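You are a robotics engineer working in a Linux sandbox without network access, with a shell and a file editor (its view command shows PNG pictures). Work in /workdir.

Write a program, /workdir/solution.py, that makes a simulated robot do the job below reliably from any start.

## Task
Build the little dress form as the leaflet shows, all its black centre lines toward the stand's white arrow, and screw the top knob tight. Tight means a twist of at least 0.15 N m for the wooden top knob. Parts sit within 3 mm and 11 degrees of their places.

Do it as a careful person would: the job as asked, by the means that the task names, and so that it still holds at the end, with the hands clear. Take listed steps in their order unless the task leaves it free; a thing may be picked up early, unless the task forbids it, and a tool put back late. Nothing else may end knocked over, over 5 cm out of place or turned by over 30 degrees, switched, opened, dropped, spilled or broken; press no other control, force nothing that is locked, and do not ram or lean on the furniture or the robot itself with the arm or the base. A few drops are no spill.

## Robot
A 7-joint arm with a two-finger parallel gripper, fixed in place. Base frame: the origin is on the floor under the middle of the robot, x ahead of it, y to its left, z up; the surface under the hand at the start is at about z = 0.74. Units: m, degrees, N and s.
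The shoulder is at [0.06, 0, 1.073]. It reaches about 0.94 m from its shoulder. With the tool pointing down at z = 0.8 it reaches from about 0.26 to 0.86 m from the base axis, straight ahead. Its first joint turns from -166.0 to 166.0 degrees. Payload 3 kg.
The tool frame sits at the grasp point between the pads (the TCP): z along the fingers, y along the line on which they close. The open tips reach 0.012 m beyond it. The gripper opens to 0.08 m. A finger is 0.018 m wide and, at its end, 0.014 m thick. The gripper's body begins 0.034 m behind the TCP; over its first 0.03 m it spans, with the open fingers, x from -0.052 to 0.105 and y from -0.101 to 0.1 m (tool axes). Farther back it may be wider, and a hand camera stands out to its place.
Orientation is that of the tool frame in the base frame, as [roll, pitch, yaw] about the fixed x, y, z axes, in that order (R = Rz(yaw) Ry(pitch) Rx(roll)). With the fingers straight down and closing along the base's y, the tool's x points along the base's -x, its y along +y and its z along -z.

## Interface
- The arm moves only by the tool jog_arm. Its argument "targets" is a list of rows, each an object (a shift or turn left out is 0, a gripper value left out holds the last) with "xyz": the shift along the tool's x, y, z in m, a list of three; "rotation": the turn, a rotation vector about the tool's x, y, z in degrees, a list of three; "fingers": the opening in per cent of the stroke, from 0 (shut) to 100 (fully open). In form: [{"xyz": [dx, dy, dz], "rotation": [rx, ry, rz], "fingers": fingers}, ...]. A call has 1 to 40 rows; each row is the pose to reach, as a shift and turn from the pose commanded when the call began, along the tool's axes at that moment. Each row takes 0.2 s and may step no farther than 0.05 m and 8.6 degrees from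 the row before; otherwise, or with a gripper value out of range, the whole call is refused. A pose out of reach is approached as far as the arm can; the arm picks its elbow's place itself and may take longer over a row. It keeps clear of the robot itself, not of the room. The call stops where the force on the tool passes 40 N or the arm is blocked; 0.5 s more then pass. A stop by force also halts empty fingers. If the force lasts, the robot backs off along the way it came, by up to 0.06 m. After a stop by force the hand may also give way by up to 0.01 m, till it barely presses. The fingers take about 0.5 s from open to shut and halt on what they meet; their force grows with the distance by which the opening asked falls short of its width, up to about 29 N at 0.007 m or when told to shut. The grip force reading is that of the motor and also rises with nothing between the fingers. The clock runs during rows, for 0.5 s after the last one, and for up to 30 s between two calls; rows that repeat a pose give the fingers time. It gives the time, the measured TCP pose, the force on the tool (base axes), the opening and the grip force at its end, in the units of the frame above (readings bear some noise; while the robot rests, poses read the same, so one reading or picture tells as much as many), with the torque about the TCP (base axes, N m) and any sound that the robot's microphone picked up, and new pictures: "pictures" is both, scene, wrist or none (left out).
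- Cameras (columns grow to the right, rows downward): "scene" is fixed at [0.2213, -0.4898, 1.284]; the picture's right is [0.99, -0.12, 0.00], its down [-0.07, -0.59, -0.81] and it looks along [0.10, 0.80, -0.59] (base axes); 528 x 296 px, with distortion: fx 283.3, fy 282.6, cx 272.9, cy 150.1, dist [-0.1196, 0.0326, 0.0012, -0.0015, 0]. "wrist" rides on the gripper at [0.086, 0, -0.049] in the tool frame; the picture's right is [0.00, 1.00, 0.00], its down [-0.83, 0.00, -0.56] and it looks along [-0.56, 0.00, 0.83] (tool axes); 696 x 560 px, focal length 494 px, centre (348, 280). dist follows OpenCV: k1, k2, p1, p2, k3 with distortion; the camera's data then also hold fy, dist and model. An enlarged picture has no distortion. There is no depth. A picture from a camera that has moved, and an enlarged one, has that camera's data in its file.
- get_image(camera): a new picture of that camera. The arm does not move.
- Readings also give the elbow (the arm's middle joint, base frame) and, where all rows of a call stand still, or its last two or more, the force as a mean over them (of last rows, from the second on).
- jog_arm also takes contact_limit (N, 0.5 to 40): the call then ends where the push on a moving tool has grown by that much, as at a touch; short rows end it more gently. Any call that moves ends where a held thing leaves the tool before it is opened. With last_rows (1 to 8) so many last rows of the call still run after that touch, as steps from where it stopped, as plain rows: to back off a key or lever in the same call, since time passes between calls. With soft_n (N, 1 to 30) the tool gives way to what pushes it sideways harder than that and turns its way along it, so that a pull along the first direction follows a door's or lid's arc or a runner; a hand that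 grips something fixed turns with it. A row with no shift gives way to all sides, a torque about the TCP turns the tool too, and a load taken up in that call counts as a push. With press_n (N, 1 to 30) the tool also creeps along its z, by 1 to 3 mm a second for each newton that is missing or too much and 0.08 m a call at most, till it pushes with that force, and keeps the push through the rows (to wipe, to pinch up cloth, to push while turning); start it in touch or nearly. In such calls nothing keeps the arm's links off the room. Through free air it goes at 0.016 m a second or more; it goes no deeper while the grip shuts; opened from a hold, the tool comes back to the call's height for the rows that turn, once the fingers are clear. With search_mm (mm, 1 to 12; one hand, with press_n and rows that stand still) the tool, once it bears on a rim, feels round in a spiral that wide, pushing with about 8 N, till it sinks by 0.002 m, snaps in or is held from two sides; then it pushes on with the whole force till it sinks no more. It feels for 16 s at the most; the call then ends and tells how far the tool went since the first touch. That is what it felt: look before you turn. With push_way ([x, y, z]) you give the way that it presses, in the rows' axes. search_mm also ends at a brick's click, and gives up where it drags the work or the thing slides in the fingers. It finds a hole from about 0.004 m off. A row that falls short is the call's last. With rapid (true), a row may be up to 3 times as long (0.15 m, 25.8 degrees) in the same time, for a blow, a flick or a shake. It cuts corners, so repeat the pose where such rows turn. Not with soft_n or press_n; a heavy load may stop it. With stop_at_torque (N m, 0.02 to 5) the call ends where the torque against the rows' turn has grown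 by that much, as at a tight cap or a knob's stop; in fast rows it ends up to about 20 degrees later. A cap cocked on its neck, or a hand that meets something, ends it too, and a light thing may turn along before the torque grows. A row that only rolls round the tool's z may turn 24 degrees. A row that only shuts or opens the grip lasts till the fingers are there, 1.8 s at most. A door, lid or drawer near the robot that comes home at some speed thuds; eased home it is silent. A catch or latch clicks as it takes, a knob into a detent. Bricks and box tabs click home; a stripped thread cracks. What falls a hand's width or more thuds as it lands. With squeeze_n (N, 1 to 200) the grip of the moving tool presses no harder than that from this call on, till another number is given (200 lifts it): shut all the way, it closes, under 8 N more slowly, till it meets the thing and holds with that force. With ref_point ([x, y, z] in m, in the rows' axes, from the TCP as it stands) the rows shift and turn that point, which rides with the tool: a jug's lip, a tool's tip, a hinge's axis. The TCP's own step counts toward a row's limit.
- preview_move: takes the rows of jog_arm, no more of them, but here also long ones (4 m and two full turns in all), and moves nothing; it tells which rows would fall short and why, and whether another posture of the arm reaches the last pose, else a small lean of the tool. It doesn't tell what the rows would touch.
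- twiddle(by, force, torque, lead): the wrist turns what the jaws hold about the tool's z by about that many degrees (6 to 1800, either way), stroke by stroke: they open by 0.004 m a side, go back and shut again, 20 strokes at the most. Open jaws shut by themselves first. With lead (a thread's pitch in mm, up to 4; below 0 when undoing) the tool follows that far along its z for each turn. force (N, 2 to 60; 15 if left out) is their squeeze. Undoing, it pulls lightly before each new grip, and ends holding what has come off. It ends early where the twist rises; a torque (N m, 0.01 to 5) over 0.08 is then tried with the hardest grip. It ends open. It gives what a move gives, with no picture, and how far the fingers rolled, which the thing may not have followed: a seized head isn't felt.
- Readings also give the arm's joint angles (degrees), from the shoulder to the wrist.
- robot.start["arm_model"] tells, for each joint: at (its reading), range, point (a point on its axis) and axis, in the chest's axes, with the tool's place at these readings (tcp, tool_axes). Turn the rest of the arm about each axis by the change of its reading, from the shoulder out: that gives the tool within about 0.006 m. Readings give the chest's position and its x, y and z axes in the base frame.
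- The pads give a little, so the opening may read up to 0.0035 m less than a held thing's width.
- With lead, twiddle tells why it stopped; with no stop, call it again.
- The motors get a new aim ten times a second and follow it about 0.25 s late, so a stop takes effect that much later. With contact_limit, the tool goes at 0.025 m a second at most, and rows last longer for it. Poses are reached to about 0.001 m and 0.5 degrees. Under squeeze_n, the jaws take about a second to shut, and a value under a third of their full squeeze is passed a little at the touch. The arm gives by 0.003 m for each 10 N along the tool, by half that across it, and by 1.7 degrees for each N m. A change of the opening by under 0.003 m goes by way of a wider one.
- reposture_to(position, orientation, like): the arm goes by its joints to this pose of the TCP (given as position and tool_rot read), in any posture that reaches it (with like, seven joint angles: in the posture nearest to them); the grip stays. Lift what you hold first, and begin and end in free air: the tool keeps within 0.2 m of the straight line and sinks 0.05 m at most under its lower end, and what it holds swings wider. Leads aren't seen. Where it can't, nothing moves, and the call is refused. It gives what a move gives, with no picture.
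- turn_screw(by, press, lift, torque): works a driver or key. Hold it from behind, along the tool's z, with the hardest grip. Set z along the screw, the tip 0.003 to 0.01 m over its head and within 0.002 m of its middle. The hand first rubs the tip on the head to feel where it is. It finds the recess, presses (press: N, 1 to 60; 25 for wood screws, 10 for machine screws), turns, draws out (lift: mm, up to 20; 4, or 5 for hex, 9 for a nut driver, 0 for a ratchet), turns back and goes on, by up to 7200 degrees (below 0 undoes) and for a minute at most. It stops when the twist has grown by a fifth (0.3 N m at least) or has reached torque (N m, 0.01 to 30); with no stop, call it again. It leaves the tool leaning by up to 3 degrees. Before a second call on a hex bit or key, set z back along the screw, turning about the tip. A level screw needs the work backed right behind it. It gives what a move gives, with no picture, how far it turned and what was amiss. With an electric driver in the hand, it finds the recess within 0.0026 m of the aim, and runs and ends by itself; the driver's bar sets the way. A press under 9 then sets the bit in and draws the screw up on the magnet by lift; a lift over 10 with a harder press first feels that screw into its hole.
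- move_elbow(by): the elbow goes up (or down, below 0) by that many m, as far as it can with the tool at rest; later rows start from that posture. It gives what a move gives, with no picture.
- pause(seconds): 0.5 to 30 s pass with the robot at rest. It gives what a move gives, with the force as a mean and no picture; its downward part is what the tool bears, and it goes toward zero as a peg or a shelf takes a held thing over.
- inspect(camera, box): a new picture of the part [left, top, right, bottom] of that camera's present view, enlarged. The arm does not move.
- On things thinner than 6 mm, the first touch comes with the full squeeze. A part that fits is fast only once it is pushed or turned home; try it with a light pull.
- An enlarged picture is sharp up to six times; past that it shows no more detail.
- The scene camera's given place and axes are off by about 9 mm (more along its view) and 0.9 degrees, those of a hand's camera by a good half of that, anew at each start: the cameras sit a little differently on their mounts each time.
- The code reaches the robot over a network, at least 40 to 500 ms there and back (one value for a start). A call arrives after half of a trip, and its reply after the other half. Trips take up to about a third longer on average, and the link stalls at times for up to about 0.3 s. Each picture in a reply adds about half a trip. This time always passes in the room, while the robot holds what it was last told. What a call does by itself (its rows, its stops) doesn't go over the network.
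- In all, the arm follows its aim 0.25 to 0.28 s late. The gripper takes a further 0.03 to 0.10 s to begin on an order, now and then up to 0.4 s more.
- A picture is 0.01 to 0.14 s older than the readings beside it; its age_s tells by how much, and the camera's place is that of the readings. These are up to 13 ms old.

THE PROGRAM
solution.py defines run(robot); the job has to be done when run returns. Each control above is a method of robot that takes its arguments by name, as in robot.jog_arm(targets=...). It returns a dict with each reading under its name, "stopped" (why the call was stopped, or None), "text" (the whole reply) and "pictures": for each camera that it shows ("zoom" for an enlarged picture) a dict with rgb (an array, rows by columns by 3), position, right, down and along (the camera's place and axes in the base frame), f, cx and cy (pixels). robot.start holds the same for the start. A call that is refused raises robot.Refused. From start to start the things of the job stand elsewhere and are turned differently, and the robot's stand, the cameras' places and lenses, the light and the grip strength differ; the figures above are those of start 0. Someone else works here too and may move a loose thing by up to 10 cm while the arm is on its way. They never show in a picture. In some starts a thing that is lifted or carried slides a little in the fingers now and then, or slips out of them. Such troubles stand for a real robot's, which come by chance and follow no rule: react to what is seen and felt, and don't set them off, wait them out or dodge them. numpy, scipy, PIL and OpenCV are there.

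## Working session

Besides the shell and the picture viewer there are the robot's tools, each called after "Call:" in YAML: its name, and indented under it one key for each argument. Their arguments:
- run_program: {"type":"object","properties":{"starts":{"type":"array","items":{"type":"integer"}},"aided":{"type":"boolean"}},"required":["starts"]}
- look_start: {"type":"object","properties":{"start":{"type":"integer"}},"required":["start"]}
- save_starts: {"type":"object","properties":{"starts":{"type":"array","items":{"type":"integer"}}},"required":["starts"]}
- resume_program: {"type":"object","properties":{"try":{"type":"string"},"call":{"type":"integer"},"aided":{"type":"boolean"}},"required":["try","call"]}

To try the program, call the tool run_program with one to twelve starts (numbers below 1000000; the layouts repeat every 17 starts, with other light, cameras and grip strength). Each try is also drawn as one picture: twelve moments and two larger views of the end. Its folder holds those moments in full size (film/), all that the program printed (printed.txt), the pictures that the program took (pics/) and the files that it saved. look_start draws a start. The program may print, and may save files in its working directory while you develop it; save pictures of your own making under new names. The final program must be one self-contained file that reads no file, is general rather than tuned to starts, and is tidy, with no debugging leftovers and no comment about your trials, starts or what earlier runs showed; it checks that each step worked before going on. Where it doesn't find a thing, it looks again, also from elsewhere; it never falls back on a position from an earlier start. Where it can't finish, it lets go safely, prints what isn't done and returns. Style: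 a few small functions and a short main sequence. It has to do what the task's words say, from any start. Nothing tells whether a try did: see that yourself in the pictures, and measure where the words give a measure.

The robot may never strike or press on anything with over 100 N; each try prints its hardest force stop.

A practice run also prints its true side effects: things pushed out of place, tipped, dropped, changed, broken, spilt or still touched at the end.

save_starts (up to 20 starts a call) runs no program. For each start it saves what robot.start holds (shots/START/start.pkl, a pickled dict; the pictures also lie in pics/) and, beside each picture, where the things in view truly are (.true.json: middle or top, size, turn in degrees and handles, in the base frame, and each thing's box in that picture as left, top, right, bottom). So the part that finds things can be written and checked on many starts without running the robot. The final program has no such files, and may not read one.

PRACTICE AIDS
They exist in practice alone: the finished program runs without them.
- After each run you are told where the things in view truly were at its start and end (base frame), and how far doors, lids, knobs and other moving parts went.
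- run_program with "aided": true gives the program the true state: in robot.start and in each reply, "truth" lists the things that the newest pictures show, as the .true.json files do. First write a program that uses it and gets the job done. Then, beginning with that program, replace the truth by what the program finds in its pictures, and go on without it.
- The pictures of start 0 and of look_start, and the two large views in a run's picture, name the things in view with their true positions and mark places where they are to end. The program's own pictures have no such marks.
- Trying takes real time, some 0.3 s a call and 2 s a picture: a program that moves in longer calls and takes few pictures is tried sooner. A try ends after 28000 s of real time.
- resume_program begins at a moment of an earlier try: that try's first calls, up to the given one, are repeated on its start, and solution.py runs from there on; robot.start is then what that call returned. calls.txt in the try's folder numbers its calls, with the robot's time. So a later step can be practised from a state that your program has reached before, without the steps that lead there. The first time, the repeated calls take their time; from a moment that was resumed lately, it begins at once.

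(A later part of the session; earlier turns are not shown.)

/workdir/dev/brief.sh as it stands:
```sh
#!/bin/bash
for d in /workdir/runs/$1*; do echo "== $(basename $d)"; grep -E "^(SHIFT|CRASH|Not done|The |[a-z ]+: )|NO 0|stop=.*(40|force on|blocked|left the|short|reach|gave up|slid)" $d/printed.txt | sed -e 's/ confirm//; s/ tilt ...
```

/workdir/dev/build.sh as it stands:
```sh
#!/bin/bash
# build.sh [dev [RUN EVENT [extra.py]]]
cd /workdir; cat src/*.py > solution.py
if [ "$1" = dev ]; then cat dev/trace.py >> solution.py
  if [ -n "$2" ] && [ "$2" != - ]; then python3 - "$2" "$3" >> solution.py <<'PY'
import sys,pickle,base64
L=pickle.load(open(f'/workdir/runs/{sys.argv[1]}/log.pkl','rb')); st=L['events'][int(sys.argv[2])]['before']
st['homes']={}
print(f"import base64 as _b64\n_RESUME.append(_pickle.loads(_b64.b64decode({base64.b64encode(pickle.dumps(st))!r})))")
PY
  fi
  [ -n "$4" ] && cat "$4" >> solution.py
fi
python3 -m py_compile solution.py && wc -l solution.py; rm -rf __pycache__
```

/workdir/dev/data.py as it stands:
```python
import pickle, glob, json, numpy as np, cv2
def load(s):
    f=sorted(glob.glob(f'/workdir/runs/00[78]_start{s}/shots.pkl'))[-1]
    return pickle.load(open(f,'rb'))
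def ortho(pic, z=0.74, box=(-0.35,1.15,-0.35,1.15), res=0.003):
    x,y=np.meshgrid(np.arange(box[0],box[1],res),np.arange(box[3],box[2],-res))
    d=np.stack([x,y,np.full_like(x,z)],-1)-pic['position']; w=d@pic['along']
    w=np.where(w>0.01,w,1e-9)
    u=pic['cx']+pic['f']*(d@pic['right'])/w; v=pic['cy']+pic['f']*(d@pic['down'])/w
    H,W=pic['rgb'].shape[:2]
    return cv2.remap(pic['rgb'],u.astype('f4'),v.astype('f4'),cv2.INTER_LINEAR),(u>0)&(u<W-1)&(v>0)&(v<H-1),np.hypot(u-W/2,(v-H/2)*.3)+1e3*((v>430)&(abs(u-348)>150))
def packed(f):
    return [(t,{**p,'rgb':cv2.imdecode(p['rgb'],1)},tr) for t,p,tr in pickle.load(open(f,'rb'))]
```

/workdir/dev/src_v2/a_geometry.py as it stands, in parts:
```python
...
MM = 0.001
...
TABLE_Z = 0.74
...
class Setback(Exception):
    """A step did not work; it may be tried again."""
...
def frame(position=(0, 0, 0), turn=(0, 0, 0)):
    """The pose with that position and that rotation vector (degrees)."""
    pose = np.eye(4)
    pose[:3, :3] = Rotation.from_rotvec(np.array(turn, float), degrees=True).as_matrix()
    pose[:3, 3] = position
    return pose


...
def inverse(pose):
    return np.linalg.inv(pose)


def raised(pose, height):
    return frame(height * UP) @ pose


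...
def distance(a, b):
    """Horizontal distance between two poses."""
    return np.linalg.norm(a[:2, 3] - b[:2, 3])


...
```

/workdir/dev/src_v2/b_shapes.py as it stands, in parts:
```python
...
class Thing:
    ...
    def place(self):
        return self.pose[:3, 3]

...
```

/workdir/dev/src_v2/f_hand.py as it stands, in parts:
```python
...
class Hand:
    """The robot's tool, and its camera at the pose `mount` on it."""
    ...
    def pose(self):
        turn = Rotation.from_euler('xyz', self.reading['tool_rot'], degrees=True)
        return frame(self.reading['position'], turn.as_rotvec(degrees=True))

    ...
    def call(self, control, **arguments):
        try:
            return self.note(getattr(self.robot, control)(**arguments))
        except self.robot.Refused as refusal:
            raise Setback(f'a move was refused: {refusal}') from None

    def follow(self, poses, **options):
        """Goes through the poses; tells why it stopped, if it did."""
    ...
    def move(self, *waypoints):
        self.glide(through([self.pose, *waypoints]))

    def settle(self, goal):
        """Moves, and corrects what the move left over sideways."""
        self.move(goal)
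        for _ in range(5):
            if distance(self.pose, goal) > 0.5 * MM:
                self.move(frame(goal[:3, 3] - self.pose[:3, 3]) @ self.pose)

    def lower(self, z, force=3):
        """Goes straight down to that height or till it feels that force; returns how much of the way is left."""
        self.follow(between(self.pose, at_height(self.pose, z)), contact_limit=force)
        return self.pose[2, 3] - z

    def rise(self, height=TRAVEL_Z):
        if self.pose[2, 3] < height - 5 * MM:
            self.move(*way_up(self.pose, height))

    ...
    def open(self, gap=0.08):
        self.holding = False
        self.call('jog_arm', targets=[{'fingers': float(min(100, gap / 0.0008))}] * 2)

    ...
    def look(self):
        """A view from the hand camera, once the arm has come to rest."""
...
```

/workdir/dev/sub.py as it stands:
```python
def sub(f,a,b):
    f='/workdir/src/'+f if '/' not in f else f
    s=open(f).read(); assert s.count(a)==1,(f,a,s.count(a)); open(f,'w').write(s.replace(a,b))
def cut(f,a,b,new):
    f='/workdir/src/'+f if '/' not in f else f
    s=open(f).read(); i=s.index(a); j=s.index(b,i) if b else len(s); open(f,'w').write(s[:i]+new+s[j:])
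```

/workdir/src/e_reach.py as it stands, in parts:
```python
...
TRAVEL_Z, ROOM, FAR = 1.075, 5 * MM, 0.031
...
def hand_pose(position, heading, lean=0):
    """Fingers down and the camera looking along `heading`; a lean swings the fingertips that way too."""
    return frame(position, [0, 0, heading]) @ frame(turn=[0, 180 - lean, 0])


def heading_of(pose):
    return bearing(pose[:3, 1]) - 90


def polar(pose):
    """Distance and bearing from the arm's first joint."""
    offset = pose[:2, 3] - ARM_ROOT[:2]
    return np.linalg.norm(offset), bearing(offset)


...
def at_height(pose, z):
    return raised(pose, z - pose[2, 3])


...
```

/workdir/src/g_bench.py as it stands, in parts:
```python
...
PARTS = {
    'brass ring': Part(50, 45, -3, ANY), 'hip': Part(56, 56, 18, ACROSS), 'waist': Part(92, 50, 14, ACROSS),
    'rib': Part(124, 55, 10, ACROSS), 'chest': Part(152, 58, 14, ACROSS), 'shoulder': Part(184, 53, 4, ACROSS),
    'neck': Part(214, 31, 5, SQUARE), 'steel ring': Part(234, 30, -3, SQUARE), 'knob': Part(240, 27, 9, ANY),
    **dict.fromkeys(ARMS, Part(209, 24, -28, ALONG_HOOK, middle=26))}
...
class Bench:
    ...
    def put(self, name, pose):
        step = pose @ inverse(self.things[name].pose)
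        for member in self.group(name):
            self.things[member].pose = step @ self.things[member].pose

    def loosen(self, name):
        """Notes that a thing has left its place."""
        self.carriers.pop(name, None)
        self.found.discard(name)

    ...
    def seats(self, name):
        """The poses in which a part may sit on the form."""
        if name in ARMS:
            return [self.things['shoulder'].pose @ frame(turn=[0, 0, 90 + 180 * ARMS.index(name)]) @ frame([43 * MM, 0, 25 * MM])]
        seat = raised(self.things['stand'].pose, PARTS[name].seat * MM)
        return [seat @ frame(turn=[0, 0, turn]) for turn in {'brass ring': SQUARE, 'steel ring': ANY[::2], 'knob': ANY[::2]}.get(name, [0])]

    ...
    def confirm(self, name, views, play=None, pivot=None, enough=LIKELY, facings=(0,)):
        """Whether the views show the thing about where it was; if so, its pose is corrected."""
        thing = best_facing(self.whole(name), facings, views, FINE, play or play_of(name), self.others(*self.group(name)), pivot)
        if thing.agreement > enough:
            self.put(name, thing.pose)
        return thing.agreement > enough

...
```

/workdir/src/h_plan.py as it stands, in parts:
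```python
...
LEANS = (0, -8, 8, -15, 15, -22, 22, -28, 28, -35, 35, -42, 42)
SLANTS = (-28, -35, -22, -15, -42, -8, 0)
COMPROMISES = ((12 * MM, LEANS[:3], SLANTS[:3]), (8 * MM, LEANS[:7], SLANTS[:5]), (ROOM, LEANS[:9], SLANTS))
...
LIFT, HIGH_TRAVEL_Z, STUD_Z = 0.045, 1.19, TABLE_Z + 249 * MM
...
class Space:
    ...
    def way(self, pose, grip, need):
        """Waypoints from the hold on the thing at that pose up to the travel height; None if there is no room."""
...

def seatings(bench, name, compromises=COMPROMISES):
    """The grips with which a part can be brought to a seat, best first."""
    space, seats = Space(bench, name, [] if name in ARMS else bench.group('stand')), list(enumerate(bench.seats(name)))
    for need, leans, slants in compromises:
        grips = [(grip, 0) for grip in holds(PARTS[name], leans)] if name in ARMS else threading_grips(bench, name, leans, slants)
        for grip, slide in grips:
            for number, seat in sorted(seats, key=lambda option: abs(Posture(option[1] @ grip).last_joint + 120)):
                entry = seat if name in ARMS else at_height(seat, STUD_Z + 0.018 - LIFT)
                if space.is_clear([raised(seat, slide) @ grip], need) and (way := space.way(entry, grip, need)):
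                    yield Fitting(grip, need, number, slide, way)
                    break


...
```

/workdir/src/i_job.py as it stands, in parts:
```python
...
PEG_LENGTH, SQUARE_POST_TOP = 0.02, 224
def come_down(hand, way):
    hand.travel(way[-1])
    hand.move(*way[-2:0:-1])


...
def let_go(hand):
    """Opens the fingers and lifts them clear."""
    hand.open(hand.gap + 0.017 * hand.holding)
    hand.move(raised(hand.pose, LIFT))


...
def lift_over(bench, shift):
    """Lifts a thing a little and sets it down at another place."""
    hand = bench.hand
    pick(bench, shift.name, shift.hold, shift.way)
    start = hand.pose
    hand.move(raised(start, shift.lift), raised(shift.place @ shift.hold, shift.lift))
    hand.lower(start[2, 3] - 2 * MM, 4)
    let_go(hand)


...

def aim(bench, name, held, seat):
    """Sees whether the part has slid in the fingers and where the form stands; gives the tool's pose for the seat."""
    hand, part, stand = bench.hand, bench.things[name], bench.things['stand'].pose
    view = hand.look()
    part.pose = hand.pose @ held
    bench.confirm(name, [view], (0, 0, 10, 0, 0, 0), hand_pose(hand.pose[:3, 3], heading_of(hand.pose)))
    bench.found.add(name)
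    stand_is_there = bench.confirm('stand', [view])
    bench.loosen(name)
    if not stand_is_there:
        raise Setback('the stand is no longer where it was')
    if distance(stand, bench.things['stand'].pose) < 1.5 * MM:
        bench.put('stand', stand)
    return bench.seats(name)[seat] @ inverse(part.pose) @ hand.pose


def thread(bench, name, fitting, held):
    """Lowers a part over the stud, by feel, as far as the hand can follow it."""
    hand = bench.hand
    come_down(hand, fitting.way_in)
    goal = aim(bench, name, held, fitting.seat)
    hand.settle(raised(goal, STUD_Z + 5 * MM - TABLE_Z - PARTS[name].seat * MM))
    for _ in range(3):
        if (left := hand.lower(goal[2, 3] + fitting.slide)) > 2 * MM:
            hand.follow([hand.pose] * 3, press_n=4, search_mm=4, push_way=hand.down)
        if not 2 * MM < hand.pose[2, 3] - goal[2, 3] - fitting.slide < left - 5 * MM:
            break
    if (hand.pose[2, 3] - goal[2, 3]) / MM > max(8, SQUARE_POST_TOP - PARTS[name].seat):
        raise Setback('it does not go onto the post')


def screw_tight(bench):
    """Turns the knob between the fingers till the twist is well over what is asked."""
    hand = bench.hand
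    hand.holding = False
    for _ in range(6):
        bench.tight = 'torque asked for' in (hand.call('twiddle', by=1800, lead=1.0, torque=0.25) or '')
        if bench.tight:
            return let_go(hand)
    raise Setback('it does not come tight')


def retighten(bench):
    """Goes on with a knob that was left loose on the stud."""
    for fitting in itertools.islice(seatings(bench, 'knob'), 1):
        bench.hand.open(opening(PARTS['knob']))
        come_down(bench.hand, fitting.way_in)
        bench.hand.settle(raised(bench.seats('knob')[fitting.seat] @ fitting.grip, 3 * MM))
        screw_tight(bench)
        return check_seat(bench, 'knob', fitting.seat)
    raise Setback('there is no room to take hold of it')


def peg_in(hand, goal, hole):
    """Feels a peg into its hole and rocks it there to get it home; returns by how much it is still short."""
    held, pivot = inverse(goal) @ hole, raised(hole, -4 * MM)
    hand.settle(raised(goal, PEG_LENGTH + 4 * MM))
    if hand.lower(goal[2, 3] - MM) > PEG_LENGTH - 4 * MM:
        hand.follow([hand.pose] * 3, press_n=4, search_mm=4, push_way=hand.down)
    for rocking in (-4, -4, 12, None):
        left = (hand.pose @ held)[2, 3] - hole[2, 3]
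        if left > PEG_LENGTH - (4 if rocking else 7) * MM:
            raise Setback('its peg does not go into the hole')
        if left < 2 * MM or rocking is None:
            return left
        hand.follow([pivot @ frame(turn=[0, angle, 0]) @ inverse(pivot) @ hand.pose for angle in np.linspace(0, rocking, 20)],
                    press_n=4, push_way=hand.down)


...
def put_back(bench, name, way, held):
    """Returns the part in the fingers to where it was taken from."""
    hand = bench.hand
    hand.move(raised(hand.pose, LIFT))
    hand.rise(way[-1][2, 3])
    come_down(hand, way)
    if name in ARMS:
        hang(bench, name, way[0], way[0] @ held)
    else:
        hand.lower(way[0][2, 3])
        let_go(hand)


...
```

```bash
cd /workdir && cat > dev/x_knob.py <<'E'

def _run0(robot):
    hand = Hand(robot); start = hand.pose
    def rep(tag):
        r = hand.reading; print(tag, np.round((hand.pose[:3,3]-start[:3,3])*1e3,1), r['contact_force'], r.get('mean force'), r['joint angles'][6], r['stopped'], r.get('heard',''))
    def shove(d):
        step = (np.array(d)*MM @ hand.pose[:3,:3]).tolist()
        hand.call('jog_arm', targets=[{'xyz': step}]*4); rep(f'shove {d}')
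        hand.call('jog_arm', targets=[{'xyz': [-s for s in step]}]*2)
    rep('start')
    for d in ([1.5,0,0],[-1.5,0,0],[0,1.5,0],[0,-1.5,0],[0,0,1.5],[0,0,3]): shove(d)
    rep('back')
    for k in range(3):
        p = hand.pose
        hand.follow([p @ frame(turn=[0,0,a]) for a in np.arange(1,5)*15], press_n=3); rep('turn')
        shove([0,0,3]); shove([1.5,0,0])
    hand.open(0.035); rep('open')
    hand.call('jog_arm', targets=[{}]*3, pictures='wrist')
    print([ (t['name'], t['centre'], t['tilt']) for t in hand.reading['truth'] if 'knob' in t['name']])
E
dev/build.sh dev - - dev/x_knob.py
```

```text
1547 solution.py
```

Call:
resume_program:
  try: "036_start102"
  call: 565
  aided: true

```text
start 102: the program ran to its end; ended at 1246 s after 29 calls; force stops 0; side effects: none; picture: runs/038_start102/film.png
truly, at the start (base frame, m): form stand middle [0.352, 0.226, 0.864], turned 20.0 degrees; brass seat ring middle [0.578, 0.187, 0.751], turned 129.0 degrees; hip section middle [0.341, 0.42, 0.758], turned -126.0 degrees; waist section middle [0.496, 0.074, 0.756], turned 51.0 degrees; rib section middle [0.197, 0.374, 0.754], turned -42.0 degrees; chest section middle [0.674, -0.053, 0.756], turned -64.0 degrees; shoulder section middle [0.495, 0.336, 0.755], turned 92.0 degrees; neck section middle [0.437, 0.451, 0.75], turned -36.0 degrees; steel neck ring middle [0.623, 0.133, 0.751], turned 129.0 degrees; padded arm middle [0.732, 0.202, 0.835], turned -48.0 degrees; padded arm middle [0.691, 0.248, 0.835], turned 132.0 degrees; wooden top knob middle [0.205, 0.529, 0.755], turned 86.0 degrees; ring rest middle [0.599, 0.162, 0.744], turned -51.0 degrees
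truly, at the end (base frame, m): form stand middle [0.429, 0.224, 0.864], turned 20.0 degrees; hip section middle [0.429, 0.224, 0.814], turned 20.0 degrees; waist section middle [0.429, 0.224, 0.848], turned 20.0 degrees; rib section middle [0.429, 0.224, 0.878], turned 19.0 degrees; chest section middle [0.43, 0.224, 0.908], turned 20.0 degrees; shoulder section middle [0.429, 0.225, 0.939], turned 20.0 degrees; neck section middle [0.43, 0.224, 0.964], turned 20.0 degrees; steel neck ring middle [0.429, 0.225, 0.977], turned 140.0 degrees; padded arm middle [0.732, 0.202, 0.835], turned -48.0 degrees; padded arm middle [0.691, 0.248, 0.835], turned 132.0 degrees; wooden top knob middle [0.429, 0.224, 1.0], turned 67.0 degrees; ring rest middle [0.599, 0.162, 0.744], turned -51.0 degrees; arm rest middle [0.711, 0.225, 0.82], turned -48.0 degrees
```

```bash
cd /workdir && grep -v "^    #\|^ *$" runs/038_start102/printed.txt | cut -c1-220
```

```text
start [0. 0. 0.] [0.8, 0.2, 0.4] None -109.4 stopped in row 1: the force on the tool changed by as much as was asked; the commanded pose now lies on the row's line, as far along as the tool got 
shove [1.5, 0, 0] [ 0.9 -0.2  0.2] [-4.4, -0.4, 0.8] [-4.98, 0.69, 2.02] -109.6 None 
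shove [-1.5, 0, 0] [-0.1 -0.2 -0.2] [2.4, 2.0, -0.8] [3.29, 0.71, -0.77] -109.4 None 
shove [0, 1.5, 0] [ 0.  -0.1 -0.2] [0.4, -3.1, 0.0] [0.28, -2.83, 0.32] -109.3 None 
shove [0, -1.5, 0] [ 0.1 -0.5  0.3] [-1.1, 4.7, -0.5] [-0.63, 3.99, 0.17] -109.6 None 
shove [0, 0, 1.5] [ 0.1 -0.3  0.2] [0.2, 4.4, -2.3] [0.59, 3.7, -2.34] -109.5 None 
shove [0, 0, 3] [ 0.2 -0.3  3.1] [-0.5, -0.7, -0.1] [0.26, 0.14, -1.6] -109.4 None 
back [ 0.1 -0.2  0.4] [0.4, 0.6, 0.0] None -109.4 None 
turn [-0.2 -0.2 -0.2] [-4.0, -1.8, 2.7] None -50.8 None 
shove [0, 0, 3] [-0.3 -0.2 -0.2] [-3.3, -0.2, -4.4] [-2.61, 0.01, -3.5] -50.9 None 
shove [1.5, 0, 0] [0.8 0.  0.1] [-5.5, -0.7, 3.6] [-5.25, -1.43, 3.7] -50.8 None 
turn [-0.1  0.3 -0.2] [-4.2, -1.3, 2.9] None 7.5 None 
shove [0, 0, 3] [-0.2  0.2 -0.3] [-3.5, -1.1, -5.7] [-1.88, -0.3, -5.0] 7.3 None 
shove [1.5, 0, 0] [1.4 0.2 0. ] [-4.4, 0.9, 1.9] [-4.59, 0.34, 1.94] 7.2 None 
turn [-0.2  0.7 -0.5] [-2.4, 3.6, 1.6] None 65.5 None 
shove [0, 0, 3] [-0.2  0.6 -0.4] [-0.1, 3.6, -2.9] [-1.31, 3.06, -3.12] 65.4 None 
shove [1.5, 0, 0] [ 1.2  0.3 -0.5] [-5.8, 0.4, 1.9] [-5.34, 0.55, 2.38] 65.3 None 
open [ 0.2  0.5 -0.6] [-0.2, -0.2, -0.7] [-0.42, 0.08, 0.0] 65.5 None 
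[('wooden top knob', [0.429, 0.224, 1.0], 0)]
```

```bash
cd /workdir && cat dev/sub.py && cp -r src dev/src_v3 && python3 - <<'E'
import sys; sys.path.insert(0,'dev')
from sub import *
sub('f_hand', '''    def rise(self, height=TRAVEL_Z):''', '''    def set_down(self, z):
        """Lowers a load till it stands, which it should at that height; the last millimetres slowly."""
        if self.lower(z + 3 * MM, 4) < 2 * MM:
            self.follow([raised(self.pose, -0.5 * MM * row) for row in range(1, 12)], contact_limit=4)

    def rise(self, height=TRAVEL_Z):''')
sub('i_job', '''    hand.lower(start[2, 3] - 2 * MM, 4)
''', '''    hand.set_down(start[2, 3])
''')
sub('i_job', '''        hand.lower(way[0][2, 3])
''', '''        hand.set_down(way[0][2, 3])
''')
sub('h_plan', "SLANTS = (-28, -35, -22, -15, -42, -8, 0)", "SLANTS = (-22, -28, -35, -15, -42, -8, 0)")
sub('h_plan', '''def seatings(bench''', '''def over_stud(seat, grip):
    """The pose of a part just over the stud, tipped so far that it does not hide the stand from the camera."""
    tip = frame(turn=[0, min(0, lean_of(grip) + 22), 0])
    return at_height(seat, STUD_Z + 0.018) @ grip @ tip @ inverse(grip)


def seatings(bench''')
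sub('h_plan', "at_height(seat, STUD_Z + 0.018 - LIFT)", "raised(over_stud(seat, grip), -LIFT)")
sub('e_reach', '''def polar(pose):''', '''def lean_of(pose):
    return -np.degrees(np.arcsin(pose[2, 0]))


def polar(pose):''')
E
grep -n "def hand_pose" -A3 src/e_reach.py; python3 - <<'E'
import sys; sys.path.insert(0,'/workdir/dev')
from core import *
g=hand_pose([0,0,.02],90,-35); print(lean_of(g), lean_of(over_stud(np.eye(4),g)@g))
E
```

```text
def sub(f,a,b):
    f='/workdir/src/'+f if '/' not in f else f
    s=open(f).read(); assert s.count(a)==1,(f,a,s.count(a)); open(f,'w').write(s.replace(a,b))
def cut(f,a,b,new):
    f='/workdir/src/'+f if '/' not in f else f
    s=open(f).read(); i=s.index(a); j=s.index(b,i) if b else len(s); open(f,'w').write(s[:i]+new+s[j:])
18:def hand_pose(position, heading, lean=0):
19-    """Fingers down and the camera looking along `heading`; a lean swings the fingertips that way too."""
20-    return frame(position, [0, 0, heading]) @ frame(turn=[0, 180 - lean, 0])
21-Traceback (most recent call last):
  File "<stdin>", line 3, in <module>
  File "/workdir/dev/sub.py", line 3, in sub
    s=open(f).read(); assert s.count(a)==1,(f,a,s.count(a)); open(f,'w').write(s.replace(a,b))
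      ~~~~^^^
FileNotFoundError: [Errno 2] No such file or directory: '/workdir/src/f_hand'
Traceback (most recent call last):
  File "<stdin>", line 2, in <module>
  File "/workdir/dev/core.py", line 5, in <module>
    cv2.setNumThreads(1)
    ^^^
NameError: name 'cv2' is not defined
```

```bash
cd /workdir && head -5 dev/n4.py && sed -i "s#f='/workdir/src/'+f if '/' not in f else f#f='/workdir/src/'+f.replace('.py','')+'.py' if '/' not in f else f#" dev/sub.py && python3 - <<'E'
import sys; sys.path.insert(0,'dev')
from sub import *
sub('f_hand', '''    def rise(self, height=TRAVEL_Z):''', '''    def set_down(self, z):
        """Lowers a load till it stands, which it should at that height; the last millimetres slowly."""
        if self.lower(z + 3 * MM, 4) < 2 * MM:
            self.follow([raised(self.pose, -0.5 * MM * row) for row in range(1, 12)], contact_limit=4)

    def rise(self, height=TRAVEL_Z):''')
sub('i_job', '''    hand.lower(start[2, 3] - 2 * MM, 4)
''', '''    hand.set_down(start[2, 3])
''')
sub('i_job', '''        hand.lower(way[0][2, 3])
''', '''        hand.set_down(way[0][2, 3])
''')
sub('h_plan', "SLANTS = (-28, -35, -22, -15, -42, -8, 0)", "SLANTS = (-22, -28, -35, -15, -42, -8, 0)")
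sub('h_plan', '''def seatings(bench''', '''def over_stud(seat, grip):
    """The pose of a part just over the stud, tipped so far that it does not hide the stand from the camera."""
    tip = frame(turn=[0, min(0, lean_of(grip) + 22), 0])
    return at_height(seat, STUD_Z + 0.02) @ grip @ tip @ inverse(grip)


def seatings(bench''')
sub('h_plan', "at_height(seat, STUD_Z + 0.018 - LIFT)", "raised(over_stud(seat, grip), -LIFT)")
sub('e_reach', '''def polar(pose):''', '''def lean_of(pose):
    return -np.degrees(np.arcsin(pose[2, 0]))


def polar(pose):''')
cut('i_job','def aim(','def retighten','''def aim(bench, name, held, seat):
    """Looks where the form stands and whether the part has slid in the fingers; gives the tool's pose for the seat."""
    hand, part, stand = bench.hand, bench.things[name], bench.things['stand'].pose
    view = hand.look()
    part.pose = hand.pose @ held
    bench.confirm(name, [view], (0, 0, 10, 0, 0, 0), hand_pose(hand.pose[:3, 3], heading_of(hand.pose)))
    bench.found.add(name)
    stand_is_there = bench.confirm('stand', [view])
    bench.loosen(name)
    if not stand_is_there:
        raise Setback('the stand is no longer where it was')
    if distance(stand, bench.things['stand'].pose) < 1.5 * MM:
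        bench.put('stand', stand)
    return raised(bench.seats(name)[seat] @ inverse(held), max(0, (hand.pose @ held)[2, 3] - part.place[2]))


def thread(bench, name, fitting, held):
    """Lowers a part over the stud, by feel, as far as the hand can follow it."""
    hand = bench.hand
    come_down(hand, fitting.way_in)
    goal = aim(bench, name, held, fitting.seat)
    lowest = (bench.seats(name)[fitting.seat] @ inverse(held))[2, 3] + fitting.slide
    hand.settle(raised(goal, STUD_Z + 0.011 - TABLE_Z - PARTS[name].seat * MM))
    for _ in range(3):
        left = hand.lower(lowest)
        if name == 'knob':
            return start_thread(hand)
        if left > 2 * MM:
            hand.feel_in()
        if not 2 * MM < hand.pose[2, 3] - lowest < left - 5 * MM:
            break
    if (hand.pose[2, 3] - goal[2, 3]) / MM > max(8, SQUARE_POST_TOP - PARTS[name].seat):
        raise Setback('it does not go onto the post')


def start_thread(hand):
    """Turns the knob on the stud without letting go, till a light pull no longer lifts it."""
    for _ in range(3):
        start = hand.pose
        hand.follow([start @ frame(turn=[0, 0, angle]) for angle in range(15, 121, 15)], press_n=3)
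        height = hand.pose[2, 3]
        hand.follow([raised(hand.pose, 3.5 * MM)] * 3)
        if hand.pose[2, 3] - height < 1.3 * MM:
            return hand.follow([raised(hand.pose, -2.5 * MM)])
        hand.move(raised(start, 3 * MM))
        hand.feel_in()
        hand.follow([hand.pose] * 6, soft_n=1)
    raise Setback('its thread does not take')


def screw_tight(bench):
    """Turns the knob between the fingers till the twist is well over what is asked."""
    hand = bench.hand
    hand.holding = False
    for _ in range(6):
        bench.tight = 'torque asked for' in (hand.call('twiddle', by=1800, lead=1.0, torque=0.25) or '')
        if bench.tight:
            return let_go(hand)
        if hand.gap < 4 * MM:
            break
    raise Setback('it does not come tight')


''')
sub('i_job','''        hand.follow([hand.pose] * 3, press_n=4, search_mm=4, push_way=hand.down)
    for rocking''','''        hand.feel_in()
    for rocking''')
sub('f_hand','''    def rise(self, height=TRAVEL_Z):''','''    def feel_in(self):
        """Presses down gently and feels round till what it holds sinks in."""
        self.follow([self.pose] * 3, press_n=4, search_mm=4, push_way=self.down)

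    def rise(self, height=TRAVEL_Z):''')
sub('i_job','hand.settle(raised(goal, PEG_LENGTH + 4 * MM))','hand.settle(raised(goal, PEG_LENGTH + 0.01))')
E
cat > /tmp/t.py <<'E'
exec(open('/workdir/dev/core.py').read())
g=hand_pose([0,0,.02],90,-35); print(lean_of(g), lean_of(over_stud(np.eye(4),g)@g))
E
python3 /tmp/t.py
cat > dev/x_knob.py <<'E'

def _run0(robot):
    hand = Hand(robot); start = hand.pose; hand.holding = True
    hand.settle(frame([OFF[0]*MM, OFF[1]*MM, 0]) @ start)
    hand.lower(1.0)
    start_thread(hand)
    print('started', np.round((hand.pose[:3,3]-start[:3,3])*1e3,1), hand.reading['contact_force'])
    hand.holding = False
    hand.call('twiddle', by=360, lead=1.0, torque=0.25)
    hand.call('jog_arm', targets=[{}]*3, pictures='wrist')
    print([ (t['name'], t['centre'], t['tilt']) for t in hand.reading['truth'] if 'knob' in t['name']])
OFF=(2.2,1.2)
E
dev/build.sh dev - - dev/x_knob.py
```

```text
exec(open('dev/core.py').read())
R=pickle.load(open('dev/benches.pkl','rb'))
def bench_of(s):
    st,tb,fx=R[s]; b=logbench(st); b.table=tb; b.fixtures=fx; b.hand.walls=tb.walls(); return b
def lean(g): return f'{-np.degrees(np.arcsin(g[2,0])):.0f}'
-35.00000000000001 -21.99999999999999
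1580 solution.py
```

Call:
resume_program:
  try: "036_start102"
  call: 564
  aided: true

```text
start 102: the program ran to its end; ended at 1262 s after 12 calls; force stops 2, the hardest at 40 N; side effects: none; picture: runs/039_start102/film.png
truly, at the start (base frame, m): form stand middle [0.352, 0.226, 0.864], turned 20.0 degrees; brass seat ring middle [0.578, 0.187, 0.751], turned 129.0 degrees; hip section middle [0.341, 0.42, 0.758], turned -126.0 degrees; waist section middle [0.496, 0.074, 0.756], turned 51.0 degrees; rib section middle [0.197, 0.374, 0.754], turned -42.0 degrees; chest section middle [0.674, -0.053, 0.756], turned -64.0 degrees; shoulder section middle [0.495, 0.336, 0.755], turned 92.0 degrees; neck section middle [0.437, 0.451, 0.75], turned -36.0 degrees; steel neck ring middle [0.623, 0.133, 0.751], turned 129.0 degrees; padded arm middle [0.732, 0.202, 0.835], turned -48.0 degrees; padded arm middle [0.691, 0.248, 0.835], turned 132.0 degrees; wooden top knob middle [0.205, 0.529, 0.755], turned 86.0 degrees; ring rest middle [0.599, 0.162, 0.744], turned -51.0 degrees
truly, at the end (base frame, m): form stand middle [0.429, 0.224, 0.864], turned 20.0 degrees; hip section middle [0.429, 0.225, 0.814], turned 20.0 degrees; waist section middle [0.429, 0.224, 0.848], turned 20.0 degrees; rib section middle [0.429, 0.224, 0.878], turned 19.0 degrees; chest section middle [0.429, 0.224, 0.908], turned 20.0 degrees; shoulder section middle [0.429, 0.225, 0.939], turned 21.0 degrees; neck section middle [0.429, 0.224, 0.964], turned 20.0 degrees; steel neck ring middle [0.429, 0.225, 0.977], turned 140.0 degrees; padded arm middle [0.732, 0.202, 0.835], turned -48.0 degrees; padded arm middle [0.691, 0.248, 0.835],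 turned 132.0 degrees; wooden top knob middle [0.429, 0.224, 1.0], turned 127.0 degrees; ring rest middle [0.599, 0.162, 0.744], turned -51.0 degrees; arm rest middle [0.711, 0.225, 0.82], turned -48.0 degrees
```

```bash
cd /workdir && grep -v "^ *$" runs/039_start102/printed.txt | cut -c1-220; python3 - <<'E'
import pickle
L=pickle.load(open('runs/039_start102/log.pkl','rb'))
for c,a,r in L['calls']: print(c,{k:v for k,v in a.items() if k not in('targets','push_way')},r['position'],r['contact_force'],r['joint angles'][6],(r['stopped'] or '')[:60])
E
```

```text
    #2 t=1209 jog_arm {'contact_limit': 3} p=[431.3, 224.7, 1009.8] F=[0.1, -1.1, 1.0] M=[-0.03, -0.01, -0.03] gap=0.0258 j7=-109.4  stop=stopped in row 1: contact
    #3 t=1211 jog_arm {'press_n': 3} p=[432.2, 224.8, 1009.7] F=[0.2, -0.1, 4.5] M=[-0.05, 0.08, 0.0] gap=0.0258 j7=7.8  stop=
    #6 t=1225 jog_arm {'press_n': 4, 'search_mm': 4} p=[429.7, 224.0, 1006.8] F=[-1.2, -3.1, 1.2] M=[0.02, -0.03, 0.0] gap=0.0258 j7=-110.1  stop=stopped in row 3: it sank and bears again, or is held from two sides
    #7 t=1227 jog_arm {'soft_n': 1} p=[429.5, 223.8, 1006.7] F=[-1.9, -4.0, 0.6] M=[-0.05, 0.02, 0.02] gap=0.0258 j7=-110.2  stop=
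    #8 t=1229 jog_arm {'press_n': 3} p=[429.0, 224.3, 1006.4] F=[-3.7, -2.4, 2.0] M=[0.21, 0.02, 0.0] gap=0.0257 j7=6.2  stop=
started [ 0.7  1.1 -7.7] [-4.8, -1.3, -1.6]
    #11 t=1260 twiddle {'by': 360, 'lead': 1.0, 'torque': 0.25} p=[428.9, 224.5, 1005.6] F=[-0.3, 0.9, 0.0] M=[0.01, -0.02, 0.0] gap=0.0409 j7=1.5  stop=
[('wooden top knob', [0.429, 0.224, 1.0], 0)]
jog_arm {} [0.4314, 0.2248, 1.0144] [1.1, -0.1, -0.8] -109.4 
jog_arm {'contact_limit': 3} [0.4313, 0.2247, 1.0098] [0.1, -1.1, 1.0] -109.4 stopped in row 1: the force on the tool changed by as much a
jog_arm {'press_n': 3} [0.4322, 0.2248, 1.0097] [0.2, -0.1, 4.5] 7.8 
jog_arm {} [0.4316, 0.2247, 1.0118] [-0.1, -0.1, -0.9] 7.3 
jog_arm {} [0.4315, 0.2248, 1.0128] [0.4, -0.3, -1.0] -109.3 
jog_arm {'press_n': 4, 'search_mm': 4} [0.4297, 0.224, 1.0068] [-1.2, -3.1, 1.2] -110.1 stopped in row 3: it sank and bears again, or is held from t
jog_arm {'soft_n': 1} [0.4295, 0.2238, 1.0067] [-1.9, -4.0, 0.6] -110.2 
jog_arm {'press_n': 3} [0.429, 0.2243, 1.0064] [-3.7, -2.4, 2.0] 6.2 
jog_arm {} [0.4292, 0.2244, 1.0065] [-3.9, -0.8, -8.1] 6.1 
jog_arm {} [0.4301, 0.2244, 1.0065] [-4.8, -1.3, -1.6] 6.2 
twiddle {'by': 360, 'lead': 1.0, 'torque': 0.25} [0.4289, 0.2245, 1.0056] [-0.3, 0.9, 0.0] 1.5 
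jog_arm {'pictures': 'wrist'} [0.4289, 0.2245, 1.0056] [-1.2, 0.0, -0.2] 1.5 
```

```bash
cd /workdir && python3 - <<'E'
import sys; sys.path.insert(0,'dev')
from sub import *
sub('i_job','''        hand.follow([hand.pose] * 6, soft_n=1)
''','')
E
dev/build.sh dev
```

```text
1567 solution.py
```

Call:
run_program:
  starts: [103,104,107,110,112,118]
  aided: true

```text
start 103: the program ran to its end; ended at 920 s after 377 calls; force stops 0; side effects: none; picture: runs/040_start103/film.png
truly, at the start (base frame, m): form stand middle [0.553, 0.4, 0.864], turned 44.0 degrees; brass seat ring middle [0.694, 0.312, 0.751], turned 121.0 degrees; hip section middle [0.286, 0.654, 0.758], turned -77.0 degrees; waist section middle [0.604, 0.227, 0.756], turned 59.0 degrees; rib section middle [0.53, 0.577, 0.754], turned 48.0 degrees; chest section middle [0.678, 0.48, 0.756], turned 32.0 degrees; shoulder section middle [0.403, 0.474, 0.755], turned 163.0 degrees; neck section middle [0.448, 0.607, 0.75], turned 62.0 degrees; steel neck ring middle [0.73, 0.252, 0.751], turned 121.0 degrees; padded arm middle [0.864, 0.272, 0.835], turned -33.0 degrees; padded arm middle [0.812, 0.306, 0.835], turned 147.0 degrees; wooden top knob middle [0.297, 0.523, 0.755], turned -164.0 degrees; ring rest middle [0.711, 0.284, 0.744], turned -59.0 degrees
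truly, at the end (base frame, m): form stand middle [0.479, 0.368, 0.864], turned 43.0 degrees; hip section middle [0.479, 0.368, 0.814], turned 43.0 degrees; waist section middle [0.603, 0.226, 0.756], turned 59.0 degrees; rib section middle [0.53, 0.577, 0.754], turned 48.0 degrees; chest section middle [0.678, 0.48, 0.756], turned 32.0 degrees; shoulder section middle [0.403, 0.474, 0.755], turned 163.0 degrees; neck section middle [0.448, 0.607, 0.75], turned 62.0 degrees; steel neck ring middle [0.73, 0.252, 0.751], turned 121.0 degrees; padded arm middle [0.864, 0.272, 0.835], turned -33.0 degrees; padded arm middle [0.812, 0.306, 0.835], turned 147.0 degrees; wooden top knob middle [0.297, 0.523, 0.755], turned -164.0 degrees; ring rest middle [0.711, 0.284, 0.744], turned -59.0 degrees; arm rest middle [0.838, 0.289, 0.82], turned -33.0 degrees

start 104: the program ran to its end; ended at 1516 s after 589 calls; force stops 0; side effects: none; picture: runs/040_start104/film.png
truly, at the start (base frame, m): form stand middle [0.657, 0.527, 0.864], turned 60.0 degrees; brass seat ring middle [0.494, 0.268, 0.751], turned 142.0 degrees; hip section middle [0.298, 0.507, 0.758], turned 119.0 degrees; waist section middle [0.417, 0.41, 0.756], turned -56.0 degrees; rib section middle [0.295, 0.722, 0.754], turned -159.0 degrees; chest section middle [0.57, 0.127, 0.756], turned -126.0 degrees; shoulder section middle [0.449, 0.578, 0.755], turned 116.0 degrees; neck section middle [0.141, 0.667, 0.75], turned 82.0 degrees; steel neck ring middle [0.55, 0.225, 0.751], turned 142.0 degrees; padded arm middle [0.735, 0.206, 0.835], turned -59.0 degrees; padded arm middle [0.703, 0.26, 0.835], turned 121.0 degrees; wooden top knob middle [0.477, 0.35, 0.755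], turned -153.0 degrees; arm rest middle [0.719, 0.233, 0.82], turned -59.0 degrees; ring rest middle [0.52, 0.249, 0.744], turned -38.0 degrees
truly, at the end (base frame, m): form stand middle [0.56, 0.442, 0.864], turned 59.0 degrees; hip section middle [0.56, 0.442, 0.814], turned 58.0 degrees; waist section middle [0.56, 0.442, 0.848], turned 57.0 degrees; rib section middle [0.56, 0.442, 0.878], turned 56.0 degrees; chest section middle [0.56, 0.442, 0.908], turned 57.0 degrees; shoulder section middle [0.56, 0.442, 0.938], turned 57.0 degrees; neck section middle [0.56, 0.442, 0.963], turned 55.0 degrees; steel neck ring middle [0.56, 0.442, 0.976], turned -40.0 degrees; padded arm middle [0.528, 0.394, 0.884], turned -124.0 degrees; padded arm middle [0.592, 0.491, 0.884], turned 57.0 degrees; wooden top knob middle [0.56, 0.442, 0.995], turned -95.0 degrees; ring rest middle [0.52, 0.249, 0.744], turned -38.0 degrees; arm rest middle [0.719, 0.233, 0.82], turned -59.0 degrees; dress form leaflet middle [0.498, 0.809, 0.873], turned -45.0 degrees

start 107: the program ran to its end; ended at 1485 s after 605 calls; force stops 0; side effects: none; picture: runs/040_start107/film.png
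truly, at the start (base frame, m): form stand middle [0.496, 0.479, 0.864], turned -108.0 degrees; brass seat ring middle [0.589, 0.28, 0.751], turned 163.0 degrees; hip section middle [0.275, 0.435, 0.758], turned 70.0 degrees; waist section middle [0.688, 0.45, 0.756], turned 73.0 degrees; rib section middle [0.269, 0.626, 0.754], turned 74.0 degrees; chest section middle [0.714, 0.122, 0.756], turned 144.0 degrees; shoulder section middle [0.397, 0.649, 0.755], turned -38.0 degrees; neck section middle [0.141, 0.61, 0.75], turned -27.0 degrees; steel neck ring middle [0.656, 0.259, 0.751], turned 163.0 degrees; padded arm middle [0.829, 0.343, 0.835], turned -18.0 degrees; padded arm middle [0.77, 0.363, 0.835], turned 162.0 degrees; wooden top knob middle [0.252, 0.784, 0.755], turned 35.0 degrees
truly, at the end (base frame, m): form stand middle [0.495, 0.48, 0.864], turned -108.0 degrees; hip section middle [0.495, 0.48, 0.814], turned -109.0 degrees; waist section middle [0.495, 0.48, 0.848], turned -110.0 degrees; rib section middle [0.495, 0.48, 0.878], turned -111.0 degrees; chest section middle [0.495, 0.48, 0.908], turned -110.0 degrees; shoulder section middle [0.495, 0.48, 0.938], turned -111.0 degrees; neck section middle [0.495, 0.48, 0.963], turned -113.0 degrees; steel neck ring middle [0.495, 0.48, 0.976], turned -24.0 degrees; padded arm middle [0.515, 0.534, 0.884], turned 69.0 degrees; padded arm middle [0.474, 0.426, 0.884], turned -111.0 degrees; wooden top knob middle [0.495, 0.48, 0.995], turned -131.0 degrees; dress form leaflet middle [0.489, 0.798, 0.873], turned -42.0 degrees; ring rest middle [0.62, 0.27, 0.744], turned -17.0 degrees; arm rest middle [0.785, 0.323, 0.82], turned -38.0 degrees

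start 110: the program ran to its end; ended at 1377 s after 609 calls; force stops 0; side effects: none; picture: runs/040_start110/film.png
truly, at the start (base frame, m): form stand middle [0.775, 0.421, 0.864], turned 49.0 degrees; brass seat ring middle [0.658, 0.338, 0.751], turned 143.0 degrees; hip section middle [0.3, 0.403, 0.758], turned -171.0 degrees; waist section middle [0.618, 0.069, 0.756], turned 77.0 degrees; rib section middle [0.498, 0.36, 0.754], turned -168.0 degrees; chest section middle [0.846, 0.077, 0.756], turned -38.0 degrees; shoulder section middle [0.426, 0.531, 0.755], turned -155.0 degrees; neck section middle [0.399, 0.294, 0.75], turned 90.0 degrees; steel neck ring middle [0.714, 0.295, 0.751], turned 143.0 degrees; padded arm middle [0.815, 0.221, 0.835], turned -36.0 degrees; padded arm middle [0.765, 0.257, 0.835], turned 144.0 degrees; wooden top knob middle [0.577, 0.447, 0.755], turned 174.0 degrees; ring rest middle [0.684, 0.318, 0.744], turned -37.0 degrees
truly, at the end (base frame, m): form stand middle [0.54, 0.181, 0.864], turned 45.0 degrees; hip section middle [0.541, 0.181, 0.814], turned 44.0 degrees; waist section middle [0.541, 0.181, 0.848], turned 43.0 degrees; rib section middle [0.54, 0.181, 0.878], turned 44.0 degrees; chest section middle [0.54, 0.181, 0.908], turned 43.0 degrees; shoulder section middle [0.54, 0.181, 0.938], turned 43.0 degrees; neck section middle [0.54, 0.181, 0.963], turned 41.0 degrees; steel neck ring middle [0.54, 0.181, 0.976], turned -140.0 degrees; padded arm middle [0.498, 0.142, 0.884], turned -137.0 degrees; padded arm middle [0.583, 0.221, 0.884], turned 43.0 degrees; wooden top knob middle [0.54, 0.181, 0.995], turned 149.0 degrees; arm rest middle [0.791, 0.238, 0.82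], turned -56.0 degrees; ring rest middle [0.667, 0.342, 0.744], turned -37.0 degrees

start 112: the program ran to its end; ended at 692 s after 277 calls; force stops 0; side effects: none; picture: runs/040_start112/film.png
truly, at the start (base frame, m): form stand middle [0.653, 0.442, 0.864], turned 141.0 degrees; brass seat ring middle [0.646, 0.261, 0.751], turned 133.0 degrees; hip section middle [0.386, 0.407, 0.758], turned 175.0 degrees; waist section middle [0.524, 0.316, 0.756], turned 166.0 degrees; rib section middle [0.255, 0.655, 0.754], turned 73.0 degrees; chest section middle [0.574, 0.176, 0.756], turned 17.0 degrees; shoulder section middle [0.347, 0.557, 0.755], turned -173.0 degrees; neck section middle [0.253, 0.456, 0.75], turned -42.0 degrees; steel neck ring middle [0.694, 0.209, 0.751], turned 133.0 degrees; padded arm middle [0.816, 0.304, 0.835], turned -82.0 degrees; padded arm middle [0.808, 0.365, 0.835], turned 98.0 degrees; wooden top knob middle [0.582, 0.522, 0.755], turned 29.0 degrees; ring rest middle [0.668, 0.237, 0.744], turned -47.0 degrees
truly, at the end (base frame, m): form stand middle [0.652, 0.442, 0.864], turned 141.0 degrees; hip section middle [0.652, 0.442, 0.814], turned 141.0 degrees; waist section middle [0.652, 0.442, 0.848], turned 141.0 degrees; rib section middle [0.081, 0.697, 0.766], turned 91.0 degrees; chest section middle [0.574, 0.176, 0.756], turned 17.0 degrees; shoulder section middle [0.347, 0.557, 0.755], turned -173.0 degrees; neck section middle [0.253, 0.456, 0.75], turned -42.0 degrees; steel neck ring middle [0.694, 0.209, 0.751], turned 133.0 degrees; padded arm middle [0.816, 0.304, 0.835], turned -82.0 degrees; padded arm middle [0.808, 0.365, 0.835], turned 98.0 degrees; wooden top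 knob middle [0.582, 0.522, 0.755], turned 29.0 degrees

start 118: the program ran to its end; ended at 1045 s after 444 calls; force stops 0; side effects: none; picture: runs/040_start118/film.png
truly, at the start (base frame, m): form stand middle [0.456, 0.276, 0.864], turned -82.0 degrees; brass seat ring middle [0.549, 0.145, 0.751], turned 129.0 degrees; hip section middle [0.293, 0.333, 0.758], turned -123.0 degrees; waist section middle [0.515, 0.024, 0.756], turned -104.0 degrees; rib section middle [0.325, 0.459, 0.754], turned 125.0 degrees; chest section middle [0.675, -0.028, 0.756], turned 171.0 degrees; shoulder section middle [0.13, 0.457, 0.755], turned 16.0 degrees; neck section middle [0.229, 0.419, 0.75], turned 180.0 degrees; steel neck ring middle [0.594, 0.091, 0.751], turned 129.0 degrees; padded arm middle [0.649, 0.184, 0.835], turned -72.0 degrees; padded arm middle [0.63, 0.243, 0.835], turned 108.0 degrees; wooden top knob middle [0.312, 0.225, 0.755], turned 83.0 degrees; dress form leaflet middle [0.462, 0.588, 0.873], turned -49.0 degrees; arm rest middle [0.64, 0.213, 0.82], turned -72.0 degrees; ring rest middle [0.57, 0.12, 0.744], turned -51.0 degrees
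truly, at the end (base frame, m): form stand middle [0.456, 0.275, 0.864], turned -84.0 degrees; hip section middle [0.456, 0.275, 0.814], turned -84.0 degrees; waist section middle [0.456, 0.275, 0.848], turned -84.0 degrees; rib section middle [0.456, 0.275, 0.878], turned -84.0 degrees; chest section middle [0.456, 0.275, 0.908], turned -84.0 degrees; shoulder section middle [0.456, 0.275, 0.938], turned -84.0 degrees; neck section middle [0.456, 0.275, 0.963], turned -86.0 degrees; steel neck ring middle [0.456, 0.274, 0.976], turned -117.0 degrees; padded arm middle [0.45, 0.332, 0.884], turned 96.0 degrees; padded arm middle [0.462, 0.218, 0.884], turned -84.0 degrees; wooden top knob middle [0.456, 0.275, 0.995], turned -96.0 degrees; arm rest middle [0.64, 0.213, 0.82], turned -72.0 degrees; dress form leaflet middle [0.462, 0.588, 0.873], turned -49.0 degrees
```

```bash
cd /workdir; W=200 dev/brief.sh 040; grep -c thud runs/040*/printed.txt
```

```text
== 040_start103
SHIFT stand (552.8,400.6,740.0) yaw -46.5 -> (479.8,367.9,740.0) yaw -46.5 tilt 0.0 lift 0.012 lean 0
SHIFTED (479.4,367.8,740.0) yaw -46.5
waist: the fingers closed to 44 mm, not 50
waist: the fingers closed to 44 mm, not 50
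waist: the fingers closed to 44 mm, not 50
waist: the fingers closed to 45 mm, not 50
waist: the fingers closed to 45 mm, not 50
waist: the fingers closed to 45 mm, not 50
Not done: waist, rib, chest, shoulder, neck, steel ring, knob, first arm, second arm.
== 040_start104
SHIFT stand (657.2,527.4,740.0) yaw -31.0 -> (559.7,441.4,740.0) yaw -31.0 tilt 0.0 lift 0.012 lean 8
SHIFTED (560.2,442.6,740.0) yaw -31.2
waist: the fingers closed to 45 mm, not 50
 e41 #187 waist v[39] NO 0.05 (417.7,403.2,740.0) yaw 36.7 step [3.9 5.9 0. ] [ -0. -0. -176.9] | err [ 68.7 -60.8] dz 0.0 dyaw -176.3
waist: the waist is no longer where it was
 e47 #218 waist v[46, 47, 48] NO 0.04 (416.5,417.0,740.0) yaw -147.6 step [-2.7 -6.2 0. ] [ 0. 0. -1.2] | err [ 67.5 -47. ] dz 0.0 dyaw -0.6
 #259 t=656 {} p=[284.1, 716.5, 906.2] F=[-0.3, -1.2, 1.9] gap=0.0 j7=-114.5 stop= 8: the held thing left the tool
rib: it slipped out of the fingers
SHIFT knob (477.9,350.1,740.0) yaw 139.6 -> (462.6,337.3,740.0) yaw 139.6 tilt 0.0 lift 0.012 lean 8
SHIFTED (462.8,338.4,740.0) yaw -139.0
The dress form is built.
== 040_start107
SHIFT waist (687.4,450.1,740.0) yaw -17.0 -> (636.7,388.3,740.0) yaw -17.0 tilt 0.0 lift 0 lean 8
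SHIFTED (639.5,389.6,740.0) yaw -17.1
SHIFT shoulder (397.0,649.0,740.0) yaw -128.0 -> (387.8,631.2,740.0) yaw -128.0 tilt 0.0 lift 0 lean 0
SHIFTED (389.4,631.8,740.0) yaw -128.3
 e60 #341 steel ring v[51] NO 0.29 (494.1,477.9,1011.0) yaw 161.6 tilt 0.2 step [-0. -0. 1.1] [-0. 0. -0.] | err [ 1.1 -0.1] dz 1.0 dyaw -90.4 ttilt 1
SHIFT knob (251.2,783.9,740.0) yaw -124.6 -> (246.4,764.5,740.0) yaw -124.6 tilt 0.0 lift 0.012 lean 8
SHIFTED (248.1,761.6,740.0) yaw -165.4
SHIFT arm rest (799.2,352.9,740.0) yaw 161.6 -> (745.0,327.0,740.0) yaw 141.6 tilt 0.0 lift 0.012 lean 15
SHIFTED (745.3,326.6,740.0) yaw 141.6
SHIFT arm rest (744.7,326.8,740.0) yaw 141.8 -> (784.6,323.7,740.0) yaw 141.8 tilt 0.0 lift 0.012 lean 0
SHIFTED (785.0,322.6,740.0) yaw 141.7
The dress form is built.
== 040_start110
SHIFT stand (775.9,421.1,740.0) yaw -41.8 -> (544.4,185.8,740.0) yaw -41.8 tilt 0.0 lift 0.028 lean 15
SHIFTED (544.0,184.5,740.0) yaw -41.7
SHIFT waist (618.5,68.6,740.0) yaw -13.2 -> (618.5,68.6,740.0) yaw 76.8 tilt 0.0 lift 0.012 lean 22
SHIFTED (617.6,67.5,740.0) yaw 76.2
SHIFT ring rest (683.6,318.1,740.0) yaw -37.0 -> (686.7,378.0,740.0) yaw -37.0 tilt 0.0 lift 0 lean 15
SHIFTED (687.4,375.1,740.0) yaw -37.1
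SHIFT arm rest (790.3,238.9,740.0) yaw 144.1 -> (790.3,238.9,740.0) yaw 124.1 tilt 0.0 lift 0.012 lean 0
SHIFTED (791.2,238.1,740.0) yaw 124.2
SHIFT ring rest (687.4,375.2,740.0) yaw -37.3 -> (667.9,340.2,740.0) yaw -37.3 tilt 0.0 lift 0 lean 15
SHIFTED (667.4,342.5,740.0) yaw -36.9
The dress form is built.
== 040_start112
 #69 t=194 {} p=[371.0, 408.7, 1076.0] F=[0.3, 1.6, 0.6] gap=0.0 j7=-104.1 thud stop= 12: the held thing left the tool
hip: it slipped out of the fingers
 e30 #164 rib v[28] NO 0.03 (255.7,653.9,740.0) yaw 163.0 step [ 1.3 -0.4 0. ] [ -0. -0. -179.6] | err [94.7 14.9] dz 0.0 dyaw 174.0
rib: the rib is no longer where it was
 e36 #197 rib v[35, 36, 37] NO 0.06 (241.6,646.6,740.0) yaw -15.6 step [-10. -11.7 0. ] [0. 0. 1.7] | err [80.6 7.6] dz 0.0 dyaw -4.6
 #220 t=550 {} p=[320.4, 614.6, 1073.9] F=[1.0, -0.6, -1.9] gap=0.0001 j7=-84.9 thud stop= 14: the held thing left the tool
rib: it slipped out of the fingers
 e50 #251 rib v[45, 46, 47] NO 0.17 (651.4,441.4,855.4) yaw 46.7 step [-0.1 0. -8.6] [ 0. 0. -4.2] | err [ 570.4 -255.6] dz 118.4 dyaw 45.7 ttilt 18
 e53 #263 rib v[49, 50, 51] NO 0.17 (651.6,441.4,854.7) yaw 49.4 step [-0. -0.1 -9.3] [ 0. 0. -1.5] | err [ 570.6 -255.6] dz 117.7 dyaw 48.4 ttilt 18
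 e56 #275 rib v[53, 54, 55] NO 0.18 (651.8,441.6,853.0) yaw 42.4 step [ 0.1 -0.1 -11. ] [ 0. 0. -8.7] | err [ 570.8 -255.4] dz 116.0 dyaw 41.4 ttilt 18
rib: it, or the stand, is not to be seen
Not done: rib, chest, shoulder, neck, steel ring, knob, first arm, second arm.
== 040_start118
SHIFT ring rest (570.1,120.2,740.0) yaw -50.4 -> (589.3,114.4,740.0) yaw -50.4 tilt 0.0 lift 0 lean 0
SHIFTED (589.5,116.1,740.0) yaw -50.3
 e30 #154 stand v[] NO 0.00 (456.1,275.8,740.0) yaw -172.7 step [-0. -0. 0.] [0. 0. 0.] | err [ 0.1 -0.2] dz 0.0 dyaw 0.3
 e36 #186 stand v[] NO 0.00 (455.9,275.4,740.0) yaw -174.0 step [0. 0. 0.] [0. 0. 0.] | err [-0.1 -0.6] dz 0.0 dyaw -1.0
 e42 #230 stand v[] NO 0.00 (455.7,275.8,740.0) yaw -173.3 step [-0. 0. 0.] [0. 0. 0.] | err [-0.3 -0.2] dz 0.0 dyaw -0.3
 e51 #284 neck v[44] NO 0.25 (453.8,274.7,1007.3) yaw -171.9 tilt 0.3 step [-0. -0. -0.5] [-0. 0. 0.] | err [-0.2 -0.3] dz -0.7 dyaw 0.1 ttilt 1
 e56 #309 steel ring v[47] NO 0.35 (456.0,276.0,1006.5) yaw 67.7 tilt 0.4 step [-0. -0. 1.3] [ 0. 0. -0.] | err [ 1. -0.] dz 1.5 dyaw -89.3
The dress form is built.
runs/040_start103/printed.txt:1
runs/040_start104/printed.txt:1
runs/040_start107/printed.txt:0
runs/040_start110/printed.txt:1
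runs/040_start112/printed.txt:3
runs/040_start118/printed.txt:1
```

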